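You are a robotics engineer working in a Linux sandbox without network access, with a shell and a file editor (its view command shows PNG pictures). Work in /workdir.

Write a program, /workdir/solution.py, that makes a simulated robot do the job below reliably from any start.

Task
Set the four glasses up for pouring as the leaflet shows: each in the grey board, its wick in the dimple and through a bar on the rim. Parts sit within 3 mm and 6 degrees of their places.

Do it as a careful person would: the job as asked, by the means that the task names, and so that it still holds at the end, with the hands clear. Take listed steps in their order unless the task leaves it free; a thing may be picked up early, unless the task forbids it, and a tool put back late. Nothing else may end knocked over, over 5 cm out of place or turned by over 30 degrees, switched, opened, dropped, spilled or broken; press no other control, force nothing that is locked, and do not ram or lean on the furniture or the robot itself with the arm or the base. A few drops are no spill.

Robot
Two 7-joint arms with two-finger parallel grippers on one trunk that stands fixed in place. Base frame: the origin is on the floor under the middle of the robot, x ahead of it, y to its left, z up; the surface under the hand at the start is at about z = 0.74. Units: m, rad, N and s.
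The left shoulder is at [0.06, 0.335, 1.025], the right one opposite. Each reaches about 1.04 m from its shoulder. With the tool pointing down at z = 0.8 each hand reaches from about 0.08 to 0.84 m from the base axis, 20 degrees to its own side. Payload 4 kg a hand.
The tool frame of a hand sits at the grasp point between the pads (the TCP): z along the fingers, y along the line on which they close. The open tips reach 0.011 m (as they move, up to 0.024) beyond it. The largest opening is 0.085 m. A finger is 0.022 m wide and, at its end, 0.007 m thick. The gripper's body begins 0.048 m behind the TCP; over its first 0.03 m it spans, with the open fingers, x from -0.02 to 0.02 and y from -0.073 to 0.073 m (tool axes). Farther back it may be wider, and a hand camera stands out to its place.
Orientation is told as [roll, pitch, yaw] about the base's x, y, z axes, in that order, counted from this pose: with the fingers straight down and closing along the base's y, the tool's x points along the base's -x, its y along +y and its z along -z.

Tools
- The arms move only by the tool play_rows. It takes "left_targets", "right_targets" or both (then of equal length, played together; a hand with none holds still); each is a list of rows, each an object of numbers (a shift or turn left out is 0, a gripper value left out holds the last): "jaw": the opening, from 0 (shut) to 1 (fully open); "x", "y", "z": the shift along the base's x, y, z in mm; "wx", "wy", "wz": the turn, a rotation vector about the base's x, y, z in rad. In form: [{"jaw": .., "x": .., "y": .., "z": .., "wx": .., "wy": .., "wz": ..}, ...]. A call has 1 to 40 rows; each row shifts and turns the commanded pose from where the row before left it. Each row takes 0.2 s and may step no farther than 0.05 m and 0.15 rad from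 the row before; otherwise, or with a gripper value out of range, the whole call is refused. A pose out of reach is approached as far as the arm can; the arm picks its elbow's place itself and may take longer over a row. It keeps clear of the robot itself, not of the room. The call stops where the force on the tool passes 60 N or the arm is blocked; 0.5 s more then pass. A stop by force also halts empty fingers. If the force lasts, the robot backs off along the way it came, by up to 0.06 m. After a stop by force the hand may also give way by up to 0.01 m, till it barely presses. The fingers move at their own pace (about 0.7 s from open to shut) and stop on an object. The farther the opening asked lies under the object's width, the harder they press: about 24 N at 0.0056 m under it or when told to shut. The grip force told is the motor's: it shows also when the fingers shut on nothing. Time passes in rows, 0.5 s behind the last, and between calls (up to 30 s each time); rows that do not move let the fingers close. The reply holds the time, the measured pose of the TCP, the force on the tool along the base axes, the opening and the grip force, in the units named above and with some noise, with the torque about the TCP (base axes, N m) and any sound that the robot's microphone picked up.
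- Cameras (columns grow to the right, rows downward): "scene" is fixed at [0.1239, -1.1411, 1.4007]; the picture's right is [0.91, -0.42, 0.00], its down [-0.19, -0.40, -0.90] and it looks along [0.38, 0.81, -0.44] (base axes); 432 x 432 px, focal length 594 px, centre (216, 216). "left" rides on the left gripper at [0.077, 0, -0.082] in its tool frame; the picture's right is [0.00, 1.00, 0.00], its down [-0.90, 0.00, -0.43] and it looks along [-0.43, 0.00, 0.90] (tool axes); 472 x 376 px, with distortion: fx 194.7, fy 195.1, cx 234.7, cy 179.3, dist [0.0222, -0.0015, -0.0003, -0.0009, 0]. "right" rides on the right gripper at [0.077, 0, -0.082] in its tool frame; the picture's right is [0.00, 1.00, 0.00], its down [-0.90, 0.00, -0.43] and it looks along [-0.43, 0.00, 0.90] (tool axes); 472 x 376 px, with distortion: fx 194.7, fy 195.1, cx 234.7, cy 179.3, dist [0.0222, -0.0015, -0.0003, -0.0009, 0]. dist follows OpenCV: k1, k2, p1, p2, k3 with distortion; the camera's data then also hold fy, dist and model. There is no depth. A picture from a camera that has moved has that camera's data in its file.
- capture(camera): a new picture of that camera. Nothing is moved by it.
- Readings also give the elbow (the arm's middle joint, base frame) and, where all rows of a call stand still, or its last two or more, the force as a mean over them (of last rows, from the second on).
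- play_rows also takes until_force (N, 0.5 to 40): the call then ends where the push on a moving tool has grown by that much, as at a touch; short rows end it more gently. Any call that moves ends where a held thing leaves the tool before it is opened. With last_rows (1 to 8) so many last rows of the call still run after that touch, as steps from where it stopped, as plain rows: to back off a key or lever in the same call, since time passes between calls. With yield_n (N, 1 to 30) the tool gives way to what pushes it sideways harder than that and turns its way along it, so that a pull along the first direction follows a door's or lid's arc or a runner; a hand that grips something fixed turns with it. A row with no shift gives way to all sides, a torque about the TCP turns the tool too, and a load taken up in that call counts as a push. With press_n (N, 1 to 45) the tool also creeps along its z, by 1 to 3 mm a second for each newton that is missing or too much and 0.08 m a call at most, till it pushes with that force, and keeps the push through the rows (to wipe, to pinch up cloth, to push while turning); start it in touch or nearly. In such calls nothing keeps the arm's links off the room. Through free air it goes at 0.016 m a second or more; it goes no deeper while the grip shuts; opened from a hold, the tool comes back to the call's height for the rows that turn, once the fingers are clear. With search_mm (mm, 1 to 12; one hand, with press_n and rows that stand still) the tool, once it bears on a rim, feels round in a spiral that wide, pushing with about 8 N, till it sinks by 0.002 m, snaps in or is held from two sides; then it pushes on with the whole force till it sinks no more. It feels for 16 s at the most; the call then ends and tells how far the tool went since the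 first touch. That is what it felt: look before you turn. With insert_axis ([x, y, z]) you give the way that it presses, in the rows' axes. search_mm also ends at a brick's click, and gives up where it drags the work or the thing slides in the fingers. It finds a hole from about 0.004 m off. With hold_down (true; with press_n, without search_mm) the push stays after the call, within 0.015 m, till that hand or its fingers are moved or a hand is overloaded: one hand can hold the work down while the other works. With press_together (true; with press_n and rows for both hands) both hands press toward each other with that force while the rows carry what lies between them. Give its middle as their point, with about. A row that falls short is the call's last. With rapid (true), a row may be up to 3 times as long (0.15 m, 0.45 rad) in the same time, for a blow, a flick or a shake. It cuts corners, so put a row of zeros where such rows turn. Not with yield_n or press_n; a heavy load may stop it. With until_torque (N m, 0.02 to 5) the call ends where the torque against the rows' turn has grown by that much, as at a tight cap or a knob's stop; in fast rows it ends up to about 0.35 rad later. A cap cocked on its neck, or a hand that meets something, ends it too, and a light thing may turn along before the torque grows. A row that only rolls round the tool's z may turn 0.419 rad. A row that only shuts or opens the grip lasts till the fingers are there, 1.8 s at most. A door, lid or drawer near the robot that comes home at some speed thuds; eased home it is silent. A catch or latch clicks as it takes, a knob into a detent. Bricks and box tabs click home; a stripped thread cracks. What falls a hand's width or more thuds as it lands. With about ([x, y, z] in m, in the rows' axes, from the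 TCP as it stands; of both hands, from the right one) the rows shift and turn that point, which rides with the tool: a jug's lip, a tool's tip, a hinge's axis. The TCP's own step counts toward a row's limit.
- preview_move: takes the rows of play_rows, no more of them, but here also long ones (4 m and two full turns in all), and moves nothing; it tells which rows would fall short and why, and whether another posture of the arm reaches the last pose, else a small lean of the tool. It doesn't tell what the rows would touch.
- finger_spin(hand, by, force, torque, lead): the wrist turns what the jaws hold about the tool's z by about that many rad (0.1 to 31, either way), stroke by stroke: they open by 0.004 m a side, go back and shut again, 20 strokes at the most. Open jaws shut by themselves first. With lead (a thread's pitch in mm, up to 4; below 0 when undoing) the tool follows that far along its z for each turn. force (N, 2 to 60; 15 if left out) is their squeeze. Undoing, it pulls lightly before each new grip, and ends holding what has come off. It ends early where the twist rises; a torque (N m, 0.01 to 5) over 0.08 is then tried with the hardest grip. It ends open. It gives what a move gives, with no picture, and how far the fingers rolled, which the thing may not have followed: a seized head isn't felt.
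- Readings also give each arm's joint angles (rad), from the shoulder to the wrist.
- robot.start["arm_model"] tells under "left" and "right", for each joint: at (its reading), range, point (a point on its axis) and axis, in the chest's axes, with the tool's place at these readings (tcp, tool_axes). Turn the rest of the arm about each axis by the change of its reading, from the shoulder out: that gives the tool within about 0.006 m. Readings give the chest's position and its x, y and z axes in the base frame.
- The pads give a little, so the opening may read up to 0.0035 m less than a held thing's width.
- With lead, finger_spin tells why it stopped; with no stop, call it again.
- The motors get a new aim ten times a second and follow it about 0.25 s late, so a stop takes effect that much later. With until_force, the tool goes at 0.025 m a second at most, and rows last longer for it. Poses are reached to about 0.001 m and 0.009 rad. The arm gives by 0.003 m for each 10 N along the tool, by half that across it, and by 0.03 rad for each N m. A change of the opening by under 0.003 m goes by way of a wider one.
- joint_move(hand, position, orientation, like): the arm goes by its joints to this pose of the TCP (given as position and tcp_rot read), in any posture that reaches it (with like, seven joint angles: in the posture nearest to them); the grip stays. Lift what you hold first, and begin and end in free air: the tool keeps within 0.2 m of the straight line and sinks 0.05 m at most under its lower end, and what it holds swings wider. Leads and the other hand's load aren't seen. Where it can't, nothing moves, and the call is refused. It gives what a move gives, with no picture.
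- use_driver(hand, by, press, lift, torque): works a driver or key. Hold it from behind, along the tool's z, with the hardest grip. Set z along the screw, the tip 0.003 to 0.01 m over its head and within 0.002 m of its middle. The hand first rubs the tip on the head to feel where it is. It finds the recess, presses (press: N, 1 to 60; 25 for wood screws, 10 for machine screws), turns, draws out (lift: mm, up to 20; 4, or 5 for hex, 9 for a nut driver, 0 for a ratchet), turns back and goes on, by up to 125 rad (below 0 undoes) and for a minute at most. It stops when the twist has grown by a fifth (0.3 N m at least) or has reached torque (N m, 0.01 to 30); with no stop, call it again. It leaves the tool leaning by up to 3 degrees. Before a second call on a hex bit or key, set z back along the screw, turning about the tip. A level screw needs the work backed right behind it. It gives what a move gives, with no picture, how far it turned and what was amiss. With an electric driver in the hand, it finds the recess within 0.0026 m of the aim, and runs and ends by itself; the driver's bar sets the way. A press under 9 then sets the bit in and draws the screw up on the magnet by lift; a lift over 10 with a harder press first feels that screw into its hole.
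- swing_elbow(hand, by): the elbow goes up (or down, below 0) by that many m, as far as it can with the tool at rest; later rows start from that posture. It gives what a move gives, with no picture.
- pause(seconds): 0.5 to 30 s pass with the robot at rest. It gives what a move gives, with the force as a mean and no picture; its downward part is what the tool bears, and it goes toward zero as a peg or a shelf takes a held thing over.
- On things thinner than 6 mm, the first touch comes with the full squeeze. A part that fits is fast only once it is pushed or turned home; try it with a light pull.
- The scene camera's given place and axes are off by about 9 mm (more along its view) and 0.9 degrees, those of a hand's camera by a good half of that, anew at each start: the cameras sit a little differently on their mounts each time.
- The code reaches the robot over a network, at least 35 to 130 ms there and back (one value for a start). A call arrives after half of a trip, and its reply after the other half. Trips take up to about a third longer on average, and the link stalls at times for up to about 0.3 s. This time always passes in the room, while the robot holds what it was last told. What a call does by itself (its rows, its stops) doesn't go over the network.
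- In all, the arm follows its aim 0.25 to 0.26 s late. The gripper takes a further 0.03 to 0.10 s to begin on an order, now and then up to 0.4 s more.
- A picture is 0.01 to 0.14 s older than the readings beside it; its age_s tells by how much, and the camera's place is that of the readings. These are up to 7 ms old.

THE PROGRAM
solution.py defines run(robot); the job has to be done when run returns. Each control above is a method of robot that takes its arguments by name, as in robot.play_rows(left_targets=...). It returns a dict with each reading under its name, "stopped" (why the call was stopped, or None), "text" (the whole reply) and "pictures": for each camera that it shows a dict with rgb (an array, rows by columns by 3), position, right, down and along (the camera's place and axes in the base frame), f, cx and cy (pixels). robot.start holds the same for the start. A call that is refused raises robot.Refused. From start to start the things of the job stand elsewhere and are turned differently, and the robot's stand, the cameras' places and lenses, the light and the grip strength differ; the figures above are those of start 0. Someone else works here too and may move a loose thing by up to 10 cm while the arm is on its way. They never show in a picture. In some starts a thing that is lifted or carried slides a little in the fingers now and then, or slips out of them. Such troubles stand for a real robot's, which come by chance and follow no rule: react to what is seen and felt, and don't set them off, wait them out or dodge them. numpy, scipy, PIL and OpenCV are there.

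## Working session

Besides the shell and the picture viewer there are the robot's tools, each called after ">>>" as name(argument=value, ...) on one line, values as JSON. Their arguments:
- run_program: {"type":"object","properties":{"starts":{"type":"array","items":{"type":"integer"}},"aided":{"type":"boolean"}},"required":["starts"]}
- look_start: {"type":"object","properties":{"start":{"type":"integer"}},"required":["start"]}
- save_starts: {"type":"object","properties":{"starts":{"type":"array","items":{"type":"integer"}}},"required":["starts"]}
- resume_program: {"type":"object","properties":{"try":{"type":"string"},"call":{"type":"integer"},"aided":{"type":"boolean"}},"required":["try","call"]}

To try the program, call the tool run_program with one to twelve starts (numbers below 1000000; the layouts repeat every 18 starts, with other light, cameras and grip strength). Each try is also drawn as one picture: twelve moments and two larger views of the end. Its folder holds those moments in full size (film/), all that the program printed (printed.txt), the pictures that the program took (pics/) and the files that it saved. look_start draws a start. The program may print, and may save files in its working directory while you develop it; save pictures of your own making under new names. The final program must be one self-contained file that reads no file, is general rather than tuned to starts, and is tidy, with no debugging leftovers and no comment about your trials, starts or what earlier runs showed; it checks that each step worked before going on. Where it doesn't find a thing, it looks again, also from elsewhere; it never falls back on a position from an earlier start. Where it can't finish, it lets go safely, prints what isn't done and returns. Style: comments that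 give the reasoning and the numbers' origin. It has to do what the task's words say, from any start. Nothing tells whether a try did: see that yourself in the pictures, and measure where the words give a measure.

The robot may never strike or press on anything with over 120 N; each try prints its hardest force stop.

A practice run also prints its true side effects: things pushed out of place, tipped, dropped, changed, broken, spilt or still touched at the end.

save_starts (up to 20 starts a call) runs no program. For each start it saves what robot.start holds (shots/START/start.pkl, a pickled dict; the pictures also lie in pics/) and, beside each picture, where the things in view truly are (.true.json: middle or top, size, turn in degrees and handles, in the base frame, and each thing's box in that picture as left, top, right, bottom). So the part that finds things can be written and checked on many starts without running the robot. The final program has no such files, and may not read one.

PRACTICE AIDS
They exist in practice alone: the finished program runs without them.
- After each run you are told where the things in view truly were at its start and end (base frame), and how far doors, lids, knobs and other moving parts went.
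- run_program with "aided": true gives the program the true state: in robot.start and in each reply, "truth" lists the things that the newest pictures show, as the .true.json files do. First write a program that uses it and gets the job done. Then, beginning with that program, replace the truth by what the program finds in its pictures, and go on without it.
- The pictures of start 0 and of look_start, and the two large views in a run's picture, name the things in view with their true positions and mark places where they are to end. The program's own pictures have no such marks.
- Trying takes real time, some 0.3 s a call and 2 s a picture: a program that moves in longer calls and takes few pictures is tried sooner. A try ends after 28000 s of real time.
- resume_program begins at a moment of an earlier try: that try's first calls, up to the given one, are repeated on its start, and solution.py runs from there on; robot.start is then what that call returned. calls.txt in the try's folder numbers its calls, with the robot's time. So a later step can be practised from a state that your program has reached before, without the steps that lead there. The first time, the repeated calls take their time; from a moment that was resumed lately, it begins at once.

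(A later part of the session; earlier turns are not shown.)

```bash
cd /workdir; wc -l src/*.py dev/*.py; cat build.sh; cat src/a_base.py src/b_view.py
```

```text
  135 src/a_base.py
   65 src/b_view.py
  132 src/c_fit.py
   88 src/d_map.py
  110 src/e_arm.py
  397 src/f_job.py
   96 dev/aid1.py
  109 dev/aid2.py
   21 dev/cam0.py
   72 dev/core1.py
   40 dev/data.py
   43 dev/hooks.py
   34 dev/lib0.py
   34 dev/lib1.py
   23 dev/sheet.py
   25 dev/stat1.py
    9 dev/t1.py
   48 dev/tcal.py
   46 dev/tcal2.py
   22 dev/tfit.py
   18 dev/tsurv.py
   20 dev/vis1.py
 1587 total
#!/bin/bash
cd /workdir; cat src/*.py > solution.py; [ "$1" = dev ] && cat dev/hooks.py >> solution.py; python3 -m py_compile solution.py && wc -l solution.py
"""Sets four candle glasses up for pouring: glasses into the board, wicks into the dimples, bars on."""
import itertools

import cv2
import numpy as np
from scipy import ndimage, optimize
from scipy.spatial.transform import Rotation

DEG = np.pi / 180
X, Y, UP = np.eye(3)
TABLE = 0.74

BOARD = (0.330, 0.092, 0.025)
SOCKETS = (0.12, 0.04, -0.04, -0.12)
SOCKET_FLOOR = 0.012
GLASS = (0.050, 0.050, 0.058)
RIM_RADIUS = 0.0232
DIMPLE_FLOOR, DIMPLE_DEPTH = 0.004, 0.002
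WICK = (0.003, 0.003, 0.095)
TAB_RADIUS = 0.0075
REST = (0.170, 0.040, 0.013)
POCKETS = (0.063, 0.021, -0.021, -0.063)
POCKET_FLOOR = 0.008
BAR = (0.068, 0.018, 0.015)
BAR_FEET = 0.006
LEAFLET = (0.42, 0.20, 0.265)
SIZES = dict(board=BOARD, amber=GLASS, frosted=GLASS, wick=WICK, rest=REST, bar=BAR, leaflet=LEAFLET)
ORDER = ("amber", "frosted", "frosted", "amber")


def turn(vector):
    return Rotation.from_rotvec(vector).as_matrix()


def wrap(angle, period=2 * np.pi):
    return (angle + period / 2) % period - period / 2


def ramp(value, low, high):
    return np.clip((value - low) / (high - low), 0, 1)


def norm(vector):
    return np.linalg.norm(vector, axis=-1)


def grid(*axes):
    return np.stack(np.meshgrid(*axes, indexing="ij"), -1)


def circle(count):
    angles = np.arange(count) * 2 * np.pi / count
    return np.c_[np.cos(angles), np.sin(angles), np.zeros(count)]


class Pose:
    """Where a frame lies: its origin p and its axes, the columns of R."""

    def __init__(self, p=(0, 0, 0), R=np.eye(3)):
        self.p, self.R = np.array(p, float), R

    def __matmul__(self, other):
        return Pose(self.p + self.R @ other.p, self.R @ other.R)

    def __call__(self, points):
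        return np.asarray(points) @ self.R.T + self.p

    def inverse(self):
        return Pose(-self.R.T @ self.p, self.R.T)

    def shifted(self, by):
        return Pose(self.p + by, self.R)

    @property
    def yaw(self):
        return np.arctan2(self.R[1, 0], self.R[0, 0])

    @property
    def tilt(self):
        return np.arccos(np.clip(self.R[2, 2], -1, 1))


def fingertip(gap):
    """How far the tips reach beyond the TCP: they swing on an arc from 24 mm (shut) to 11 mm (open)."""
    return np.interp(gap, [0, 0.02, 0.04, 0.06, 0.07, 0.085], [0.024, 0.0236, 0.0218, 0.0183, 0.0158, 0.011])


def hand_boxes(gap):
    """The hand as boxes in the tool frame, ((x0, x1), (y0, y1), (z0, z1)) each."""
    tip, half = fingertip(gap), gap / 2
    finger = [((-0.011, 0.011), (half, half + 0.007), (tip - 0.008, tip)),
              ((-0.011, 0.011), (half, half + 0.014), (tip - 0.034, tip - 0.008)),
              ((-0.016, 0.016), (half, half + 0.033), (tip - 0.056, tip - 0.036)),
              ((-0.020, 0.020), (half, half / 2 + 0.052), (-0.095, tip - 0.058)),
              ((-0.020, 0.020), (0, 0.045), (-0.095, -0.048))]
    mirrored = [(x, (-y[1], -y[0]), z) for x, y, z in finger]
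    camera = ((0.064, 0.097), (-0.014, 0.014), (-0.115, -0.084))
    body = [((-0.057, 0.038), (-0.03, 0.03), (-0.16, -0.083)),
            ((-0.040, 0.077), (-0.047, 0.047), (-0.17, -0.143)),
            ((-0.050, 0.050), (-0.05, 0.05), (-0.30, -0.22))]
    return finger + mirrored + [camera] + body


def box_points(box, spacing=0.008):
    axes = [np.linspace(low, high, int(np.ceil((high - low) / spacing)) + 1) for low, high in box]
    points = grid(*axes).reshape(-1, 3)
    return points[np.isclose(points[:, :, None], box).any(2).sum(1) >= 2]


class Trouble(Exception):
    """A step did not go as planned."""


class Thing:
    """A part on the table. Its frame lies in the middle of its foot, z up and x along its length."""

    def __init__(self, kind, pose):
        self.kind, self.pose, self.size = kind, pose, np.array(SIZES[kind])

    @property
    def middle(self):
        return self.pose(UP * self.size[2] / 2)

    def pieces(self):
        """The part as convex pieces, each a cloud of points in its frame."""
        length, width, height = self.size
        if self.kind in ORDER:
            return [np.vstack([circle(20) * width / 2 + UP * z for z in np.linspace(0, height, 5)])]
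        if self.kind == "wick":
            stem = [circle(4) * 0.002 + UP * z for z in np.linspace(0, height, 9)]
            return [circle(8) * TAB_RADIUS] + [np.vstack(pair) for pair in zip(stem, stem[1:])]
        if self.kind == "leaflet":
            return [grid([-length / 2, length / 2], [(z - 0.01) * np.tan(25 * DEG) - width / 2, width / 2], [z]).reshape(-1, 3)
                    for z in np.arange(0.01, height + 0.01, 0.01)]
        return [box_points(((-length / 2, length / 2), (-width / 2, width / 2), (0, height)))]


class View:
    """A hand camera's picture, with the maps between its pixels and the room."""

    def __init__(self, picture, tool, gap, mount):
        self.rgb = picture["rgb"].astype(np.float32)
        self.focal = np.array([picture["f"], picture["fy"]])
        self.centre = np.array([picture["cx"], picture["cy"]])
        self.distortion = picture["dist"]
        axes = np.array([picture["right"], picture["down"], picture["along"]]).T
        self.nominal = Pose(picture["position"], Rotation.from_matrix(axes).as_matrix())
        self.tool, self.gap, self.layers = tool, gap, {}
        self.remount(mount)

    def remount(self, mount):
        self.camera = self.nominal @ mount

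    def pixels(self, points):
        local = (points - self.camera.p) @ self.camera.R
        depth = np.maximum(local[..., 2], 1e-3)
        x, y = np.clip(local[..., 0] / depth, -2, 2), np.clip(local[..., 1] / depth, -2, 2)
        k1, k2, p1, p2, k3 = self.distortion
        r2 = x * x + y * y
        gain = 1 + r2 * (k1 + r2 * (k2 + r2 * k3))
        bent = [x * gain + 2 * p1 * x * y + p2 * (r2 + 2 * x * x), y * gain + p1 * (r2 + 2 * y * y) + 2 * p2 * x * y]
        return np.stack(bent, -1) * self.focal + self.centre

    def sample(self, image, points):
        """The image's values where the points show; NaN outside the picture."""
        spot = self.pixels(points)
        return ndimage.map_coordinates(image, [spot[..., 1], spot[..., 0]], order=1, cval=np.nan)

    def read(self, layer, points, held=False):
        image = self.layers[layer]
        return self.sample(image if held else np.where(self.hidden, np.nan, image), points)

    def classify(self, table_colour):
        relative = (self.rgb + 2) / (table_colour + 2)
        r, g, b = np.moveaxis(relative, -1, 0)
        smooth = np.log(cv2.GaussianBlur(relative.astype(np.float32), (0, 0), 0.6))
        light, red, blue = smooth[..., 1], smooth[..., 0] - smooth[..., 1], smooth[..., 2] - smooth[..., 1]
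        cold = blue - red
        self.layers = dict(
            table=ramp(np.hypot(red, blue), 0.11, 0.06),
            board=ramp(cold, 0.31, 0.40) * ramp(light, 0.12, 0),
            wood=ramp(blue, -0.05, -0.12) * ramp(red, 0.18, 0.11) * ramp(light, -0.45, -0.15),
            amber=ramp(red, 0.10, 0.22) * ramp(light, -0.1, -0.35),
            frosted=ramp(cold, 0.07, 0.15) * ramp(light, -0.28, -0.12) * ramp(cold, 0.42, 0.36),
            light=light, red=red, blue=blue, cold=cold, b=b, yellow=g - 0.8 * b, warm=r - 0.63 * b)
        hidden = np.zeros(g.shape, np.uint8)
        for box in hand_boxes(self.gap)[:10]:
            corners = self.pixels(self.tool(grid(*box).reshape(-1, 3)))
            cv2.fillConvexPoly(hidden, cv2.convexHull(corners.round().astype(np.int32)), 1)
        self.hidden = cv2.dilate(hidden, np.ones((3, 3), np.uint8)) > 0


def table_colour(views):
    """The commonest hue in front of the robot is the table top's."""
    points = grid(np.arange(0.42, 0.8, 0.015), np.arange(-0.48, 0.16, 0.015), [TABLE]).reshape(-1, 3)
    colours = np.vstack([np.stack([view.sample(view.rgb[..., i], points) for i in range(3)], -1) for view in views])
    colours = colours[colours[:, 1] > 45]
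    hues = np.log((colours[:, [0, 2]] + 2) / (colours[:, [1]] + 2))
    alike = norm(hues[::20, None] - hues) < 0.05
    return np.median(colours[alike[alike.sum(1).argmax()]], 0)
```

```bash
cd /workdir; cat src/c_fit.py src/d_map.py
```

```text
def step_probes(layer, points, normals, reach, contrast):
    """Probes for an edge: the layer is higher inside than outside."""
    return layer, np.stack([points - normals * reach, points + normals * reach]), np.array([1, -1]) / contrast


def ridge_probes(layer, points, normals, reach, contrast):
    """Probes for a line: the layer is higher on it than beside it (lower, if contrast is negative)."""
    spots = np.stack([points, points - normals * reach, points + normals * reach])
    return layer, spots, np.array([1, -0.5, -0.5]) / contrast


def rectangle(size, spacing):
    """Points on the sides of a box's top, away from the corners, and their outward normals."""
    points, normals = [], []
    for out, along in ((0, 1), (1, 0)):
        count = max(5, round(size[along] / spacing))
        for sign, place in itertools.product((-1, 1), np.linspace(-0.5, 0.5, count) * (size[along] - 0.008)):
            normals.append(sign * np.eye(3)[out])
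            points.append(normals[-1] * size[out] / 2 + np.eye(3)[along] * place + UP * size[2])
    return np.array(points), np.array(normals)


def board_outline(eye):
    """The board's outline as seen from eye (in its frame)."""
    points, normals = rectangle(BOARD, 0.008)
    facing = ((eye - points) * normals).sum(1) > 0
    points[:, 2] = np.where(facing, 0.001, BOARD[2] - 0.001)
    return points, normals


def probes(kind, view, pose):
    eye = pose.inverse()(view.camera.p)
    pixel = norm(eye - UP * SIZES[kind][2] * (kind != "wick")) / view.focal[0]
    if kind in ORDER:
        ring = circle(48)
        contrast = 0.1 if kind == "frosted" else -0.1
        rim = ridge_probes("b", ring * RIM_RADIUS + UP * GLASS[2], ring, 0.0015 + 1.7 * pixel, contrast)
        near = ring[(ring @ eye > 0.035) & (ring @ eye > 0.5 * norm(eye[:2]))]
        layer, contrast = ("b", 0.15) if kind == "frosted" else ("red", 0.08)
        return [rim, step_probes(layer, near * GLASS[0] / 2, near, 2.5 * pixel, contrast)]
    if kind == "wick":
        ring = circle(24)
        return [step_probes(layer, ring * TAB_RADIUS + UP * 0.001, ring, 1.5 * pixel, contrast)
                for layer, contrast in (("b", 0.4), ("blue", 0.15))]
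    if kind == "board":
        return [step_probes("warm", *board_outline(eye), 1.5 * pixel, -0.15)]
    return [step_probes("yellow", *rectangle(SIZES[kind], 0.008), 1.5 * pixel, 0.1)]


def agreement(view, probe, turns, shifts, held):
    """For many poses at once: each probe's verdict from -1 to 1, NaN where it is hidden."""
    layer, spots, weights = probe
    values = view.read(layer, np.einsum("mij,knj->mkni", turns, spots, optimize=True) + shifts[:, None, None], held)
    signal = np.einsum("mkn,k->mn", values, weights)
    return signal / (1 + abs(signal))


def fit(views, kind, guess, spans, held=False, model=probes):
    """The pose near guess that best explains the pictures, and how well it does (0 to 1)."""
    frame = views[0].tool @ Pose(UP * 0.012) if held else guess
    local = frame.inverse() @ guess
    tests = [(view, probe) for view in views for probe in model(kind, view, guess)]
    free = np.flatnonzero(spans)
    random = np.random.default_rng(0)
    trials = random.uniform(-1, 1, (1200, len(free)))
    trials[0] = 0
    for _ in range(12):
        moves = np.zeros((len(trials), 6))
        moves[:, free] = trials * np.array(spans)[free]
        turned = frame.R @ turn(moves[:, 3:])
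        turns, shifts = turned @ local.R, frame(moves[:, :3]) + turned @ local.p
        verdicts = np.hstack([agreement(view, probe, turns, shifts, held) for view, probe in tests])
        scores = np.nansum(verdicts, 1) / np.maximum(np.isfinite(verdicts).sum(1), 0.5 * verdicts.shape[1])
        ranks = np.argsort(0.01 * (trials ** 2).sum(1) - scores)[:16]
        best, offsets = ranks[0], trials[ranks] - trials[ranks[0]]
        trials = np.vstack([trials[best], trials[best] + random.normal(0, 0.3, (160, len(ranks))) @ offsets])
    return Pose(shifts[best], turns[best]), scores[best]


def stem_probes(kind, view, pose):
    pixel = norm(pose(UP * 0.06) - view.camera.p) / view.focal[0]
    axis = np.linspace(0.025, WICK[2] - 0.003, 18)[:, None] * UP
    spots = np.stack([axis] + [axis + side * (0.0015 + 1.8 * pixel) for side in circle(6)])
    return [("yellow", spots, np.array([6, -1, -1, -1, -1, -1, -1]) / 6 / 0.05)]


def calibrate(views, board):
    """The camera's true seat on the hand and the board's pose, from the board's outline in many views."""
    points, normals = rectangle(BOARD, 0.008)
    points = points - UP * 0.001

    def poses(state):
        return Pose(state[:3], turn(state[3:6])), board @ Pose([*state[6:8], 0], turn(UP * state[8]))

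    def edges(view, pose, reach):
        offsets = np.linspace(-reach, reach, 41)
        spots, outward = pose(points), normals @ pose.R.T
        profiles = view.read("warm", spots[:, None] + offsets[:, None] * outward[:, None])
        slopes = ndimage.gaussian_filter1d(profiles, 0.0006 * 20 / reach, order=1, axis=1)
        usable = np.isfinite(slopes).all(1) & (((view.camera.p - spots) * outward).sum(1) < 0)
        slopes = np.nan_to_num(slopes)
        peak = np.maximum(slopes - 0.6 * slopes.max(1, keepdims=True), 0) + 1e-12
        found = spots + outward * (peak @ offsets / peak.sum(1))[:, None]
        usable &= view.read("board", found - outward * 0.005) > 0.5
        usable &= view.read("table", found + outward * 0.005) > 0.5
        return usable, view.camera.inverse()(found[usable])

    def misses(state, sightings):
        mount, pose = poses(state)
        errors = []
        for view, (usable, rays) in zip(views, sightings):
            camera = pose.inverse() @ view.nominal @ mount
            way = rays @ camera.R.T
            hits = camera.p + way * ((points[0, 2] - camera.p[2]) / way[:, 2])[:, None]
            errors.append(((hits - points[usable]) * normals[usable]).sum(1) / norm(rays) * view.focal[0])
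        return np.concatenate(errors)

    state = np.zeros(9)
    for reach in (0.02, 0.008, 0.005, 0.005):
        for view in views:
            view.remount(poses(state)[0])
        sightings = [edges(view, poses(state)[1], reach) for view in views]
        if sum(len(rays) for _, rays in sightings) < 150:
            raise Trouble("too little of the board's outline shows")
        result = optimize.least_squares(misses, state, args=(sightings,), loss="soft_l1", f_scale=0.2, x_scale=1e-3)
        state = result.x
    if np.median(abs(result.fun)) > 0.5:
        raise Trouble("the views of the board do not agree")
    return poses(state)


CELL = 0.002
CELLS = grid(np.arange(0.30, 1.10, CELL), np.arange(-0.72, 0.38, CELL), [0])[:, :, 0]


def cell_of(points):
    index = np.round((points[..., :2] - CELLS[0, 0, :2]) / CELL).astype(np.int32)
    return np.clip(index, 0, np.array(CELLS.shape[:2], np.int32) - 1)


def mosaic(views, layer, height):
    """A layer seen from straight above, for things at that height. Steep views count most."""
    points = CELLS + UP * height
    total, weights = np.zeros((2, *points.shape[:2]))
    for view in views:
        values = view.read(layer, points)
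        weight = ((view.camera.p[2] - height) / norm(points - view.camera.p)) ** 10 * np.isfinite(values)
        total += weight * np.nan_to_num(values)
        weights += weight
    return (total / (weights + 1e-9)).astype(np.float32)


def bare_table(views):
    """Where any view sees the table top itself."""
    bare = np.max([np.nan_to_num(view.read("table", CELLS + UP * TABLE)) for view in views], 0)
    return cv2.medianBlur(bare.astype(np.float32), 3)


def outside(u, v, kind):
    """How far a point of the top view lies outside the part's outline."""
    length, width, _ = SIZES[kind]
    return np.hypot(u, v) - width / 2 if kind in ORDER else np.maximum(abs(u) - length / 2, abs(v) - width / 2)


def table_top(bare):
    """Each cell's distance from the table's edge, negative off the table."""
    patches, labels, stats, _ = cv2.connectedComponentsWithStats(cv2.erode((bare > 0.5).astype(np.uint8), None, iterations=3))
    if patches < 2:
        raise Trouble("the table does not show")
    hull = cv2.convexHull(cv2.findNonZero((labels == 1 + stats[1:, cv2.CC_STAT_AREA].argmax()).astype(np.uint8)))
    top = cv2.fillConvexPoly(np.zeros(bare.shape, np.uint8), hull, 1)
    return (ndimage.distance_transform_edt(top) - ndimage.distance_transform_edt(1 - top) + 3) * CELL


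def matches(image, allowed, kind, yaws, least):
    """Poses on the allowed cells, best first, where the image is high inside the part's outline and low round it."""
    half = int((np.hypot(*SIZES[kind][:2]) / 2 + 0.016) / CELL)
    offsets = grid(*[np.arange(-half, half + 1) * CELL] * 2)
    scores = []
    for yaw in yaws:
        u, v = np.moveaxis(offsets @ turn(UP * yaw)[:2, :2], -1, 0)
        distance = outside(u, v, kind)
        counted = v < 0.04 - LEAFLET[1] / 2 if kind == "leaflet" else True
        inner, band = (distance < -0.001) & counted, (distance > 0.003) & (distance < 0.014) & counted
        scores.append(cv2.filter2D(image, -1, inner / inner.sum() - band / band.sum(), borderType=cv2.BORDER_CONSTANT))
    score, which = np.max(scores, 0) * allowed, np.argmax(scores, 0)
    found = []
    while score.max() > least:
        cell = np.unravel_index(score.argmax(), score.shape)
        found.append((Pose(CELLS[cell] + UP * TABLE, turn(UP * yaws[which[cell]])), score[cell]))
        local = found[-1][0].inverse()(CELLS)
        score[outside(local[..., 0], local[..., 1], kind) < 0.4 * SIZES[kind][1]] = 0
    return found


class Relief:
    """How high things stand over each cell of the table."""

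    def __init__(self, things):
        pieces = [thing.pose(piece) for thing in things for piece in thing.pieces()]
        self.heights = np.full(CELLS.shape[:2], TABLE, np.float32)
        for piece in sorted(pieces, key=lambda piece: piece[:, 2].max()):
            hull = cv2.convexHull(np.ascontiguousarray(cell_of(piece)[:, ::-1]))
            cv2.fillConvexPoly(self.heights, hull, piece[:, 2].max())
        self.widened = {}

    def within(self, margin):
        """The greatest height within margin of each cell."""
        if margin not in self.widened:
            disc = cv2.getStructuringElement(cv2.MORPH_ELLIPSE, (2 * round(margin / CELL) + 1,) * 2)
            self.widened[margin] = cv2.dilate(self.heights, disc)
        return self.widened[margin]

    def lift(self, points, margin):
        """How far the points must rise to pass over everything within margin of them."""
        cells = cell_of(points)
        return (self.within(margin)[cells[..., 0], cells[..., 1]] - points[..., 2]).max(-1)
```

```bash
cd /workdir; cat src/e_arm.py; cat dev/hooks.py dev/data.py
```

```text
FLIP = np.diag([1.0, -1, -1])
SHOULDER = np.array([0.06, -0.335, 1.025])
WRIST = 0.3095
REACH = 0.722


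def attitude(azimuth, lean, roll=0):
    """The tool's axes with its camera toward azimuth and its fingers leaning that way from straight down."""
    return Rotation.from_euler("ZXY", [azimuth, roll, -lean]).as_matrix() @ FLIP


def angles(R):
    """The inverse of attitude(). The azimuth is cut at -110 degrees, where the last joint's travel ends."""
    azimuth, roll, pitch = Rotation.from_matrix(R @ FLIP).as_euler("ZXY")
    return np.array([wrap(azimuth - 70 * DEG) + 70 * DEG, -pitch, roll])


def stretch(tool):
    return norm(tool(-UP * WRIST) - SHOULDER)


def course(start, end, step):
    """Poses that lead from start to end in steps of at most that length and 0.11 rad."""
    first, last = angles(start.R), angles(end.R)
    count = int(max(1, np.ceil(norm(end.p - start.p) / step), np.ceil(abs(last - first).sum() / 0.11)))
    return [Pose(start.p + (end.p - start.p) * share, attitude(*(first + (last - first) * share)))
            for share in np.arange(1, count + 1) / count]


def hand_points(gap):
    return np.vstack([box_points(box, 0.007 if box[2][1] > -0.03 else 0.012) for box in hand_boxes(gap)])


HOME = Pose([0.46, -0.25, 1.03], attitude(0, 25 * DEG))
HOME_JOINTS = [0.35, 0.1, 0.0, 1.95, 0.15, 0.65, -0.35]


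class Arm:
    """The right arm, which does all the work."""

    def __init__(self, robot):
        self.robot, self.mount, self.table_colour = robot, Pose(), None
        self.read(robot.start)

    def read(self, reply):
        turned = Rotation.from_euler("xyz", reply["right_tcp_rot"]).as_matrix()
        self.tool = Pose(reply["right_position"], turned @ np.diag([-1.0, 1, -1]))
        self.gap, self.joints = reply["right_finger_gap"], reply["right_joint angles"]
        self.reply = reply
        return reply.get("stopped")

    def move(self, *poses, step=0.035, gap=None, touch=None):
        """Goes through the poses. With touch (N) it ends at a contact, and tells whether there was one."""
        path = [self.tool]
        for pose in poses:
            path += course(path[-1], pose, step)
        rows = [dict(zip(("x", "y", "z", "wx", "wy", "wz"),
                         np.r_[(end.p - start.p) * 1000, Rotation.from_matrix(end.R @ start.R.T).as_rotvec()].tolist()))
                for start, end in zip(path, path[1:])]
        if gap is not None:
            rows[0]["jaw"] = gap / 0.085
        options = dict(until_force=touch) if touch else {}
        for first in range(0, len(rows), 40):
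            stopped = self.read(self.robot.play_rows(right_targets=rows[first:first + 40], **options))
            if stopped and not touch:
                raise Trouble(stopped)
            if stopped:
                return True
        return False

    def steer(self, point, target, tolerance):
        """Brings a point of the tool frame to target, in small moves that make up for the joints' play."""
        for _ in range(6):
            miss = target - self.tool(point)
            if norm(miss * [1, 1, 0.5]) < tolerance:
                return
            self.move(self.tool.shifted(miss))
        if norm(target - self.tool(point)) > 0.003:
            raise Trouble("the arm does not reach its place")

    def grip(self, gap):
        self.read(self.robot.play_rows(right_targets=[dict(jaw=gap / 0.085)]))

    def look(self):
        """A picture with the arm at rest."""
        for _ in range(4):
            before = self.tool
            self.read(self.robot.pause(seconds=0.5))
            if norm(self.tool.p - before.p) < 0.001:
                break
        view = View(self.robot.capture(camera="right")["pictures"]["right"], self.tool, self.gap, self.mount)
        if self.table_colour is not None:
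            view.classify(self.table_colour)
        return view

    def go_home(self):
        """Up and back, with the elbow high and the wrist in the middle of its travel."""
        rise = max(0, min(1.0 - self.tool.p[2], 0.12))
        self.move(self.tool.shifted(UP * rise), HOME)
        if norm(np.subtract(self.joints, HOME_JOINTS)) > 2 or norm(self.tool.p - HOME.p) > 0.01:
            rot = Rotation.from_matrix(HOME.R @ np.diag([-1.0, 1, -1])).as_euler("xyz")
            self.read(self.robot.joint_move(hand="right", position=HOME.p.tolist(), orientation=rot.tolist(), like=HOME_JOINTS))


def park_left(robot):
    shift = np.subtract([0.33, 0.45, 1.05], robot.start["left_position"]) * 1000
    count = int(norm(shift) / 35) + 1
    robot.play_rows(left_targets=[dict(zip("xyz", (shift / count).tolist()))] * count)


# ---- development hooks ----
import pickle as _pk, time as _t
np.set_printoptions(precision=1, suppress=True, linewidth=200)
_S = dict(n=0, truth=[], tag='x', log=None, last={})
_KIND = {'amber glass': 'amber', 'frosted glass': 'frosted', 'tabbed wick': 'wick', 'wick bar': 'bar', 'pouring board': 'board', 'wick rest': 'rest', 'leaflet': 'leaflet'}
def _log(*a):
    if _S['log'] is None: _S['log'] = open('log.txt', 'w')
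    print(*a, file=_S['log'], flush=True)
class _Robot:
    def __init__(s, r): s.r = r; s.start = r.start; s.Refused = r.Refused; s.o = r.start; s.calls = 0
    def __getattr__(s, name):
        def call(**k):
            import sys
            o = getattr(s.r, name)(**k); s.calls += 1
            if name == 'capture':
                fr = sys._getframe(1); arm = fr.f_locals.get('self'); fr = fr.f_back
                while fr.f_code.co_name in ('look_from', '<listcomp>', 'look'): fr = fr.f_back
                _S['n'] += 1; _S['truth'] = o.get('truth', [])
                d = {**s.o, **o, 'mount': np.r_[arm.mount.p, Rotation.from_matrix(arm.mount.R).as_rotvec()]}; d.pop('arm_model', None)
                _pk.dump(d, open(f"p{_S['n']:03d}_{fr.f_code.co_name}.pkl", 'wb'))
                _log(f" pic {_S['n']} {fr.f_code.co_name} call {s.calls}")
            else:
                s.o = o
                if name != 'pause':
                    n = len(k.get('right_targets', []))
                    R = Rotation.from_euler('xyz', o['right_tcp_rot']).as_matrix() @ np.diag([-1., 1, -1])
                    _log(f"   #{s.calls} {name[:5]} n={n} t={o['time']} {np.array(o['right_position'])*1e3} {angles(R)/DEG} gap={o['right_finger_gap']*1e3:.1f} F={o['right_contact_force']} J={np.array(o['right_joint angles'])}", (o['stopped'] or '')[:110])
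            return o
        return call
def _note(self, what, kind, pose, a, b):
    ts = [t for t in _S['truth'] if _KIND.get(t['name']) == kind]; e = ''
    if ts:
        mid = pose(UP * SIZES[kind][2] / 2); t = min(ts, key=lambda t: norm(t['centre'] - mid))
        e = f"err {(mid - t['centre'])*1e3} ttilt {t['tilt']} tz {t['foot_top_z'][0]}" + (f" dyaw {wrap(pose.yaw/DEG-t['yaw'],180):.1f}" if kind in ('bar', 'board') else '')
    _log(f"N {what} {kind} {pose.p*1e3} tilt {pose.tilt/DEG:.1f} a={a:.4f} q={b:.2f}", e)
Job.note = _note
_run = run
def run(robot):
    t = _t.process_time()
    try: _run(_Robot(robot))
    finally: _log('cpu', _t.process_time() - t)
import sys,glob,pickle,os
import numpy as np
G=globals()
for f in sorted(glob.glob('/workdir/src/[a-d]_*.py')): exec(compile(open(f).read(),f,'exec'),G)
np.set_printoptions(precision=2,suppress=True,linewidth=220)
MOUNTS={'007_start0':[5.19,-5.2,-2.95,15.26,3.21,5.43],'007_start11':[0.13,2.2,-5.4,-4.56,-7.45,0.1],'007_start13':[-0.7,2.41,-0.68,-3.85,10.99,4.59],'007_start15':[1.28,2.53,2.21,7.56,9.05,3.42],'007_start16':[2.74,-1.83,8.89,-6.95,4.68,-8.94],'007_start6':[4.27,4.,10.95,7.35,4.35,4.12],'006_start1':[-1.07,-4.57,-6.13,-7.19,-4.68,3.84]}
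TC={}
def raw(fn):
    d=pickle.load(open(fn,'rb')); run=fn.split('/')[-2]; m=np.array(d.get('mount') if 'mount' in d else np.array(MOUNTS[run])*1e-3); side=list(d['pictures'])[0]
    tool=Pose(d[side+'_position'],Rotation.from_euler('xyz',d[side+'_tcp_rot']).as_matrix()@np.diag([-1.,1,-1]))
    v=View(d['pictures'][side],tool,d[side+'_finger_gap'],Pose(m[:3],turn(m[3:]))); v.truth=d.get('truth',[]); v.name=run+'/'+os.path.basename(fn)[:-4]; v.d=d; return v
def load(fn):
    run=os.path.dirname(fn); v=raw(fn)
    if run not in TC:
        TC[run]=table_colour([raw(f) for f in sorted(glob.glob(run+'/p*_survey.pkl'))[:6]])
    v.classify(TC[run]); return v
def files(run,*tags): return sorted(sum([glob.glob(f'/workdir/runs/{run}/p*_{t}.pkl') for t in tags],[]))
def sheet(ims,cols,out='v/a.png',sc=1):
    ims=[np.clip(np.nan_to_num(i,nan=90),0,255).astype(np.uint8) for i in ims]; ims=[cv2.cvtColor(i,cv2.COLOR_GRAY2BGR) if i.ndim==2 else i for i in ims]
    H=max(i.shape[0] for i in ims)+2;W=max(i.shape[1] for i in ims)+2
    ims=[cv2.copyMakeBorder(i,0,H-i.shape[0],0,W-i.shape[1],0) for i in ims]
    while len(ims)%cols: ims.append(np.zeros_like(ims[0]))
    im=np.vstack([np.hstack(ims[i:i+cols]) for i in range(0,len(ims),cols)]); cv2.imwrite('/workdir/'+out,cv2.resize(im,None,fx=sc,fy=sc,interpolation=cv2.INTER_CUBIC if sc>1 else cv2.INTER_AREA))
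def paint(v):
    l=v.layers; return sum(l[k][...,None]*np.array(c) for k,c in dict(table=(40,70,40),board=(255,60,0),wood=(0,230,230),amber=(0,0,255),frosted=(255,200,255)).items())

KIND={'amber glass':'amber','frosted glass':'frosted','tabbed wick':'wick','wick bar':'bar','pouring board':'board','wick rest':'rest','leaflet':'leaflet'}
def tpose(t): return Pose([*t['centre'][:2],t['foot_top_z'][0]],turn(UP*t['yaw']*DEG))
def nearest(v,kinds,to=None):
    to=v.tool([0,0,.03]) if to is None else to
    c=[t for t in v.truth if KIND.get(t['name']) in kinds]
    return min(c,key=lambda t:norm((t['centre']-to)*[1,1,.3])) if c else None
def draw(v,items=(),crop=(140,130,330,330),sc=3,mask=True,gain=1):
    x0,y0,x1,y1=crop; im=cv2.resize(np.clip(v.rgb[y0:y1,x0:x1,::-1]*gain,0,255),None,fx=sc,fy=sc,interpolation=cv2.INTER_CUBIC).clip(0,255).astype(np.uint8).copy()
    if mask:
        m=cv2.resize(v.hidden[y0:y1,x0:x1].astype(np.uint8),None,fx=sc,fy=sc,interpolation=cv2.INTER_NEAREST)
        cv2.drawContours(im,cv2.findContours(m,cv2.RETR_LIST,cv2.CHAIN_APPROX_NONE)[0],-1,(255,128,0),1)
    for P,col in items:
        for u in (v.pixels(np.asarray(P)).reshape(-1,2)-[x0,y0]+.5)*sc-.5: cv2.circle(im,tuple(int(round(a)) for a in u),1,col,-1)
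    cv2.putText(im,v.name[4:],(3,12),0,.45,(0,255,0),1); return im
```

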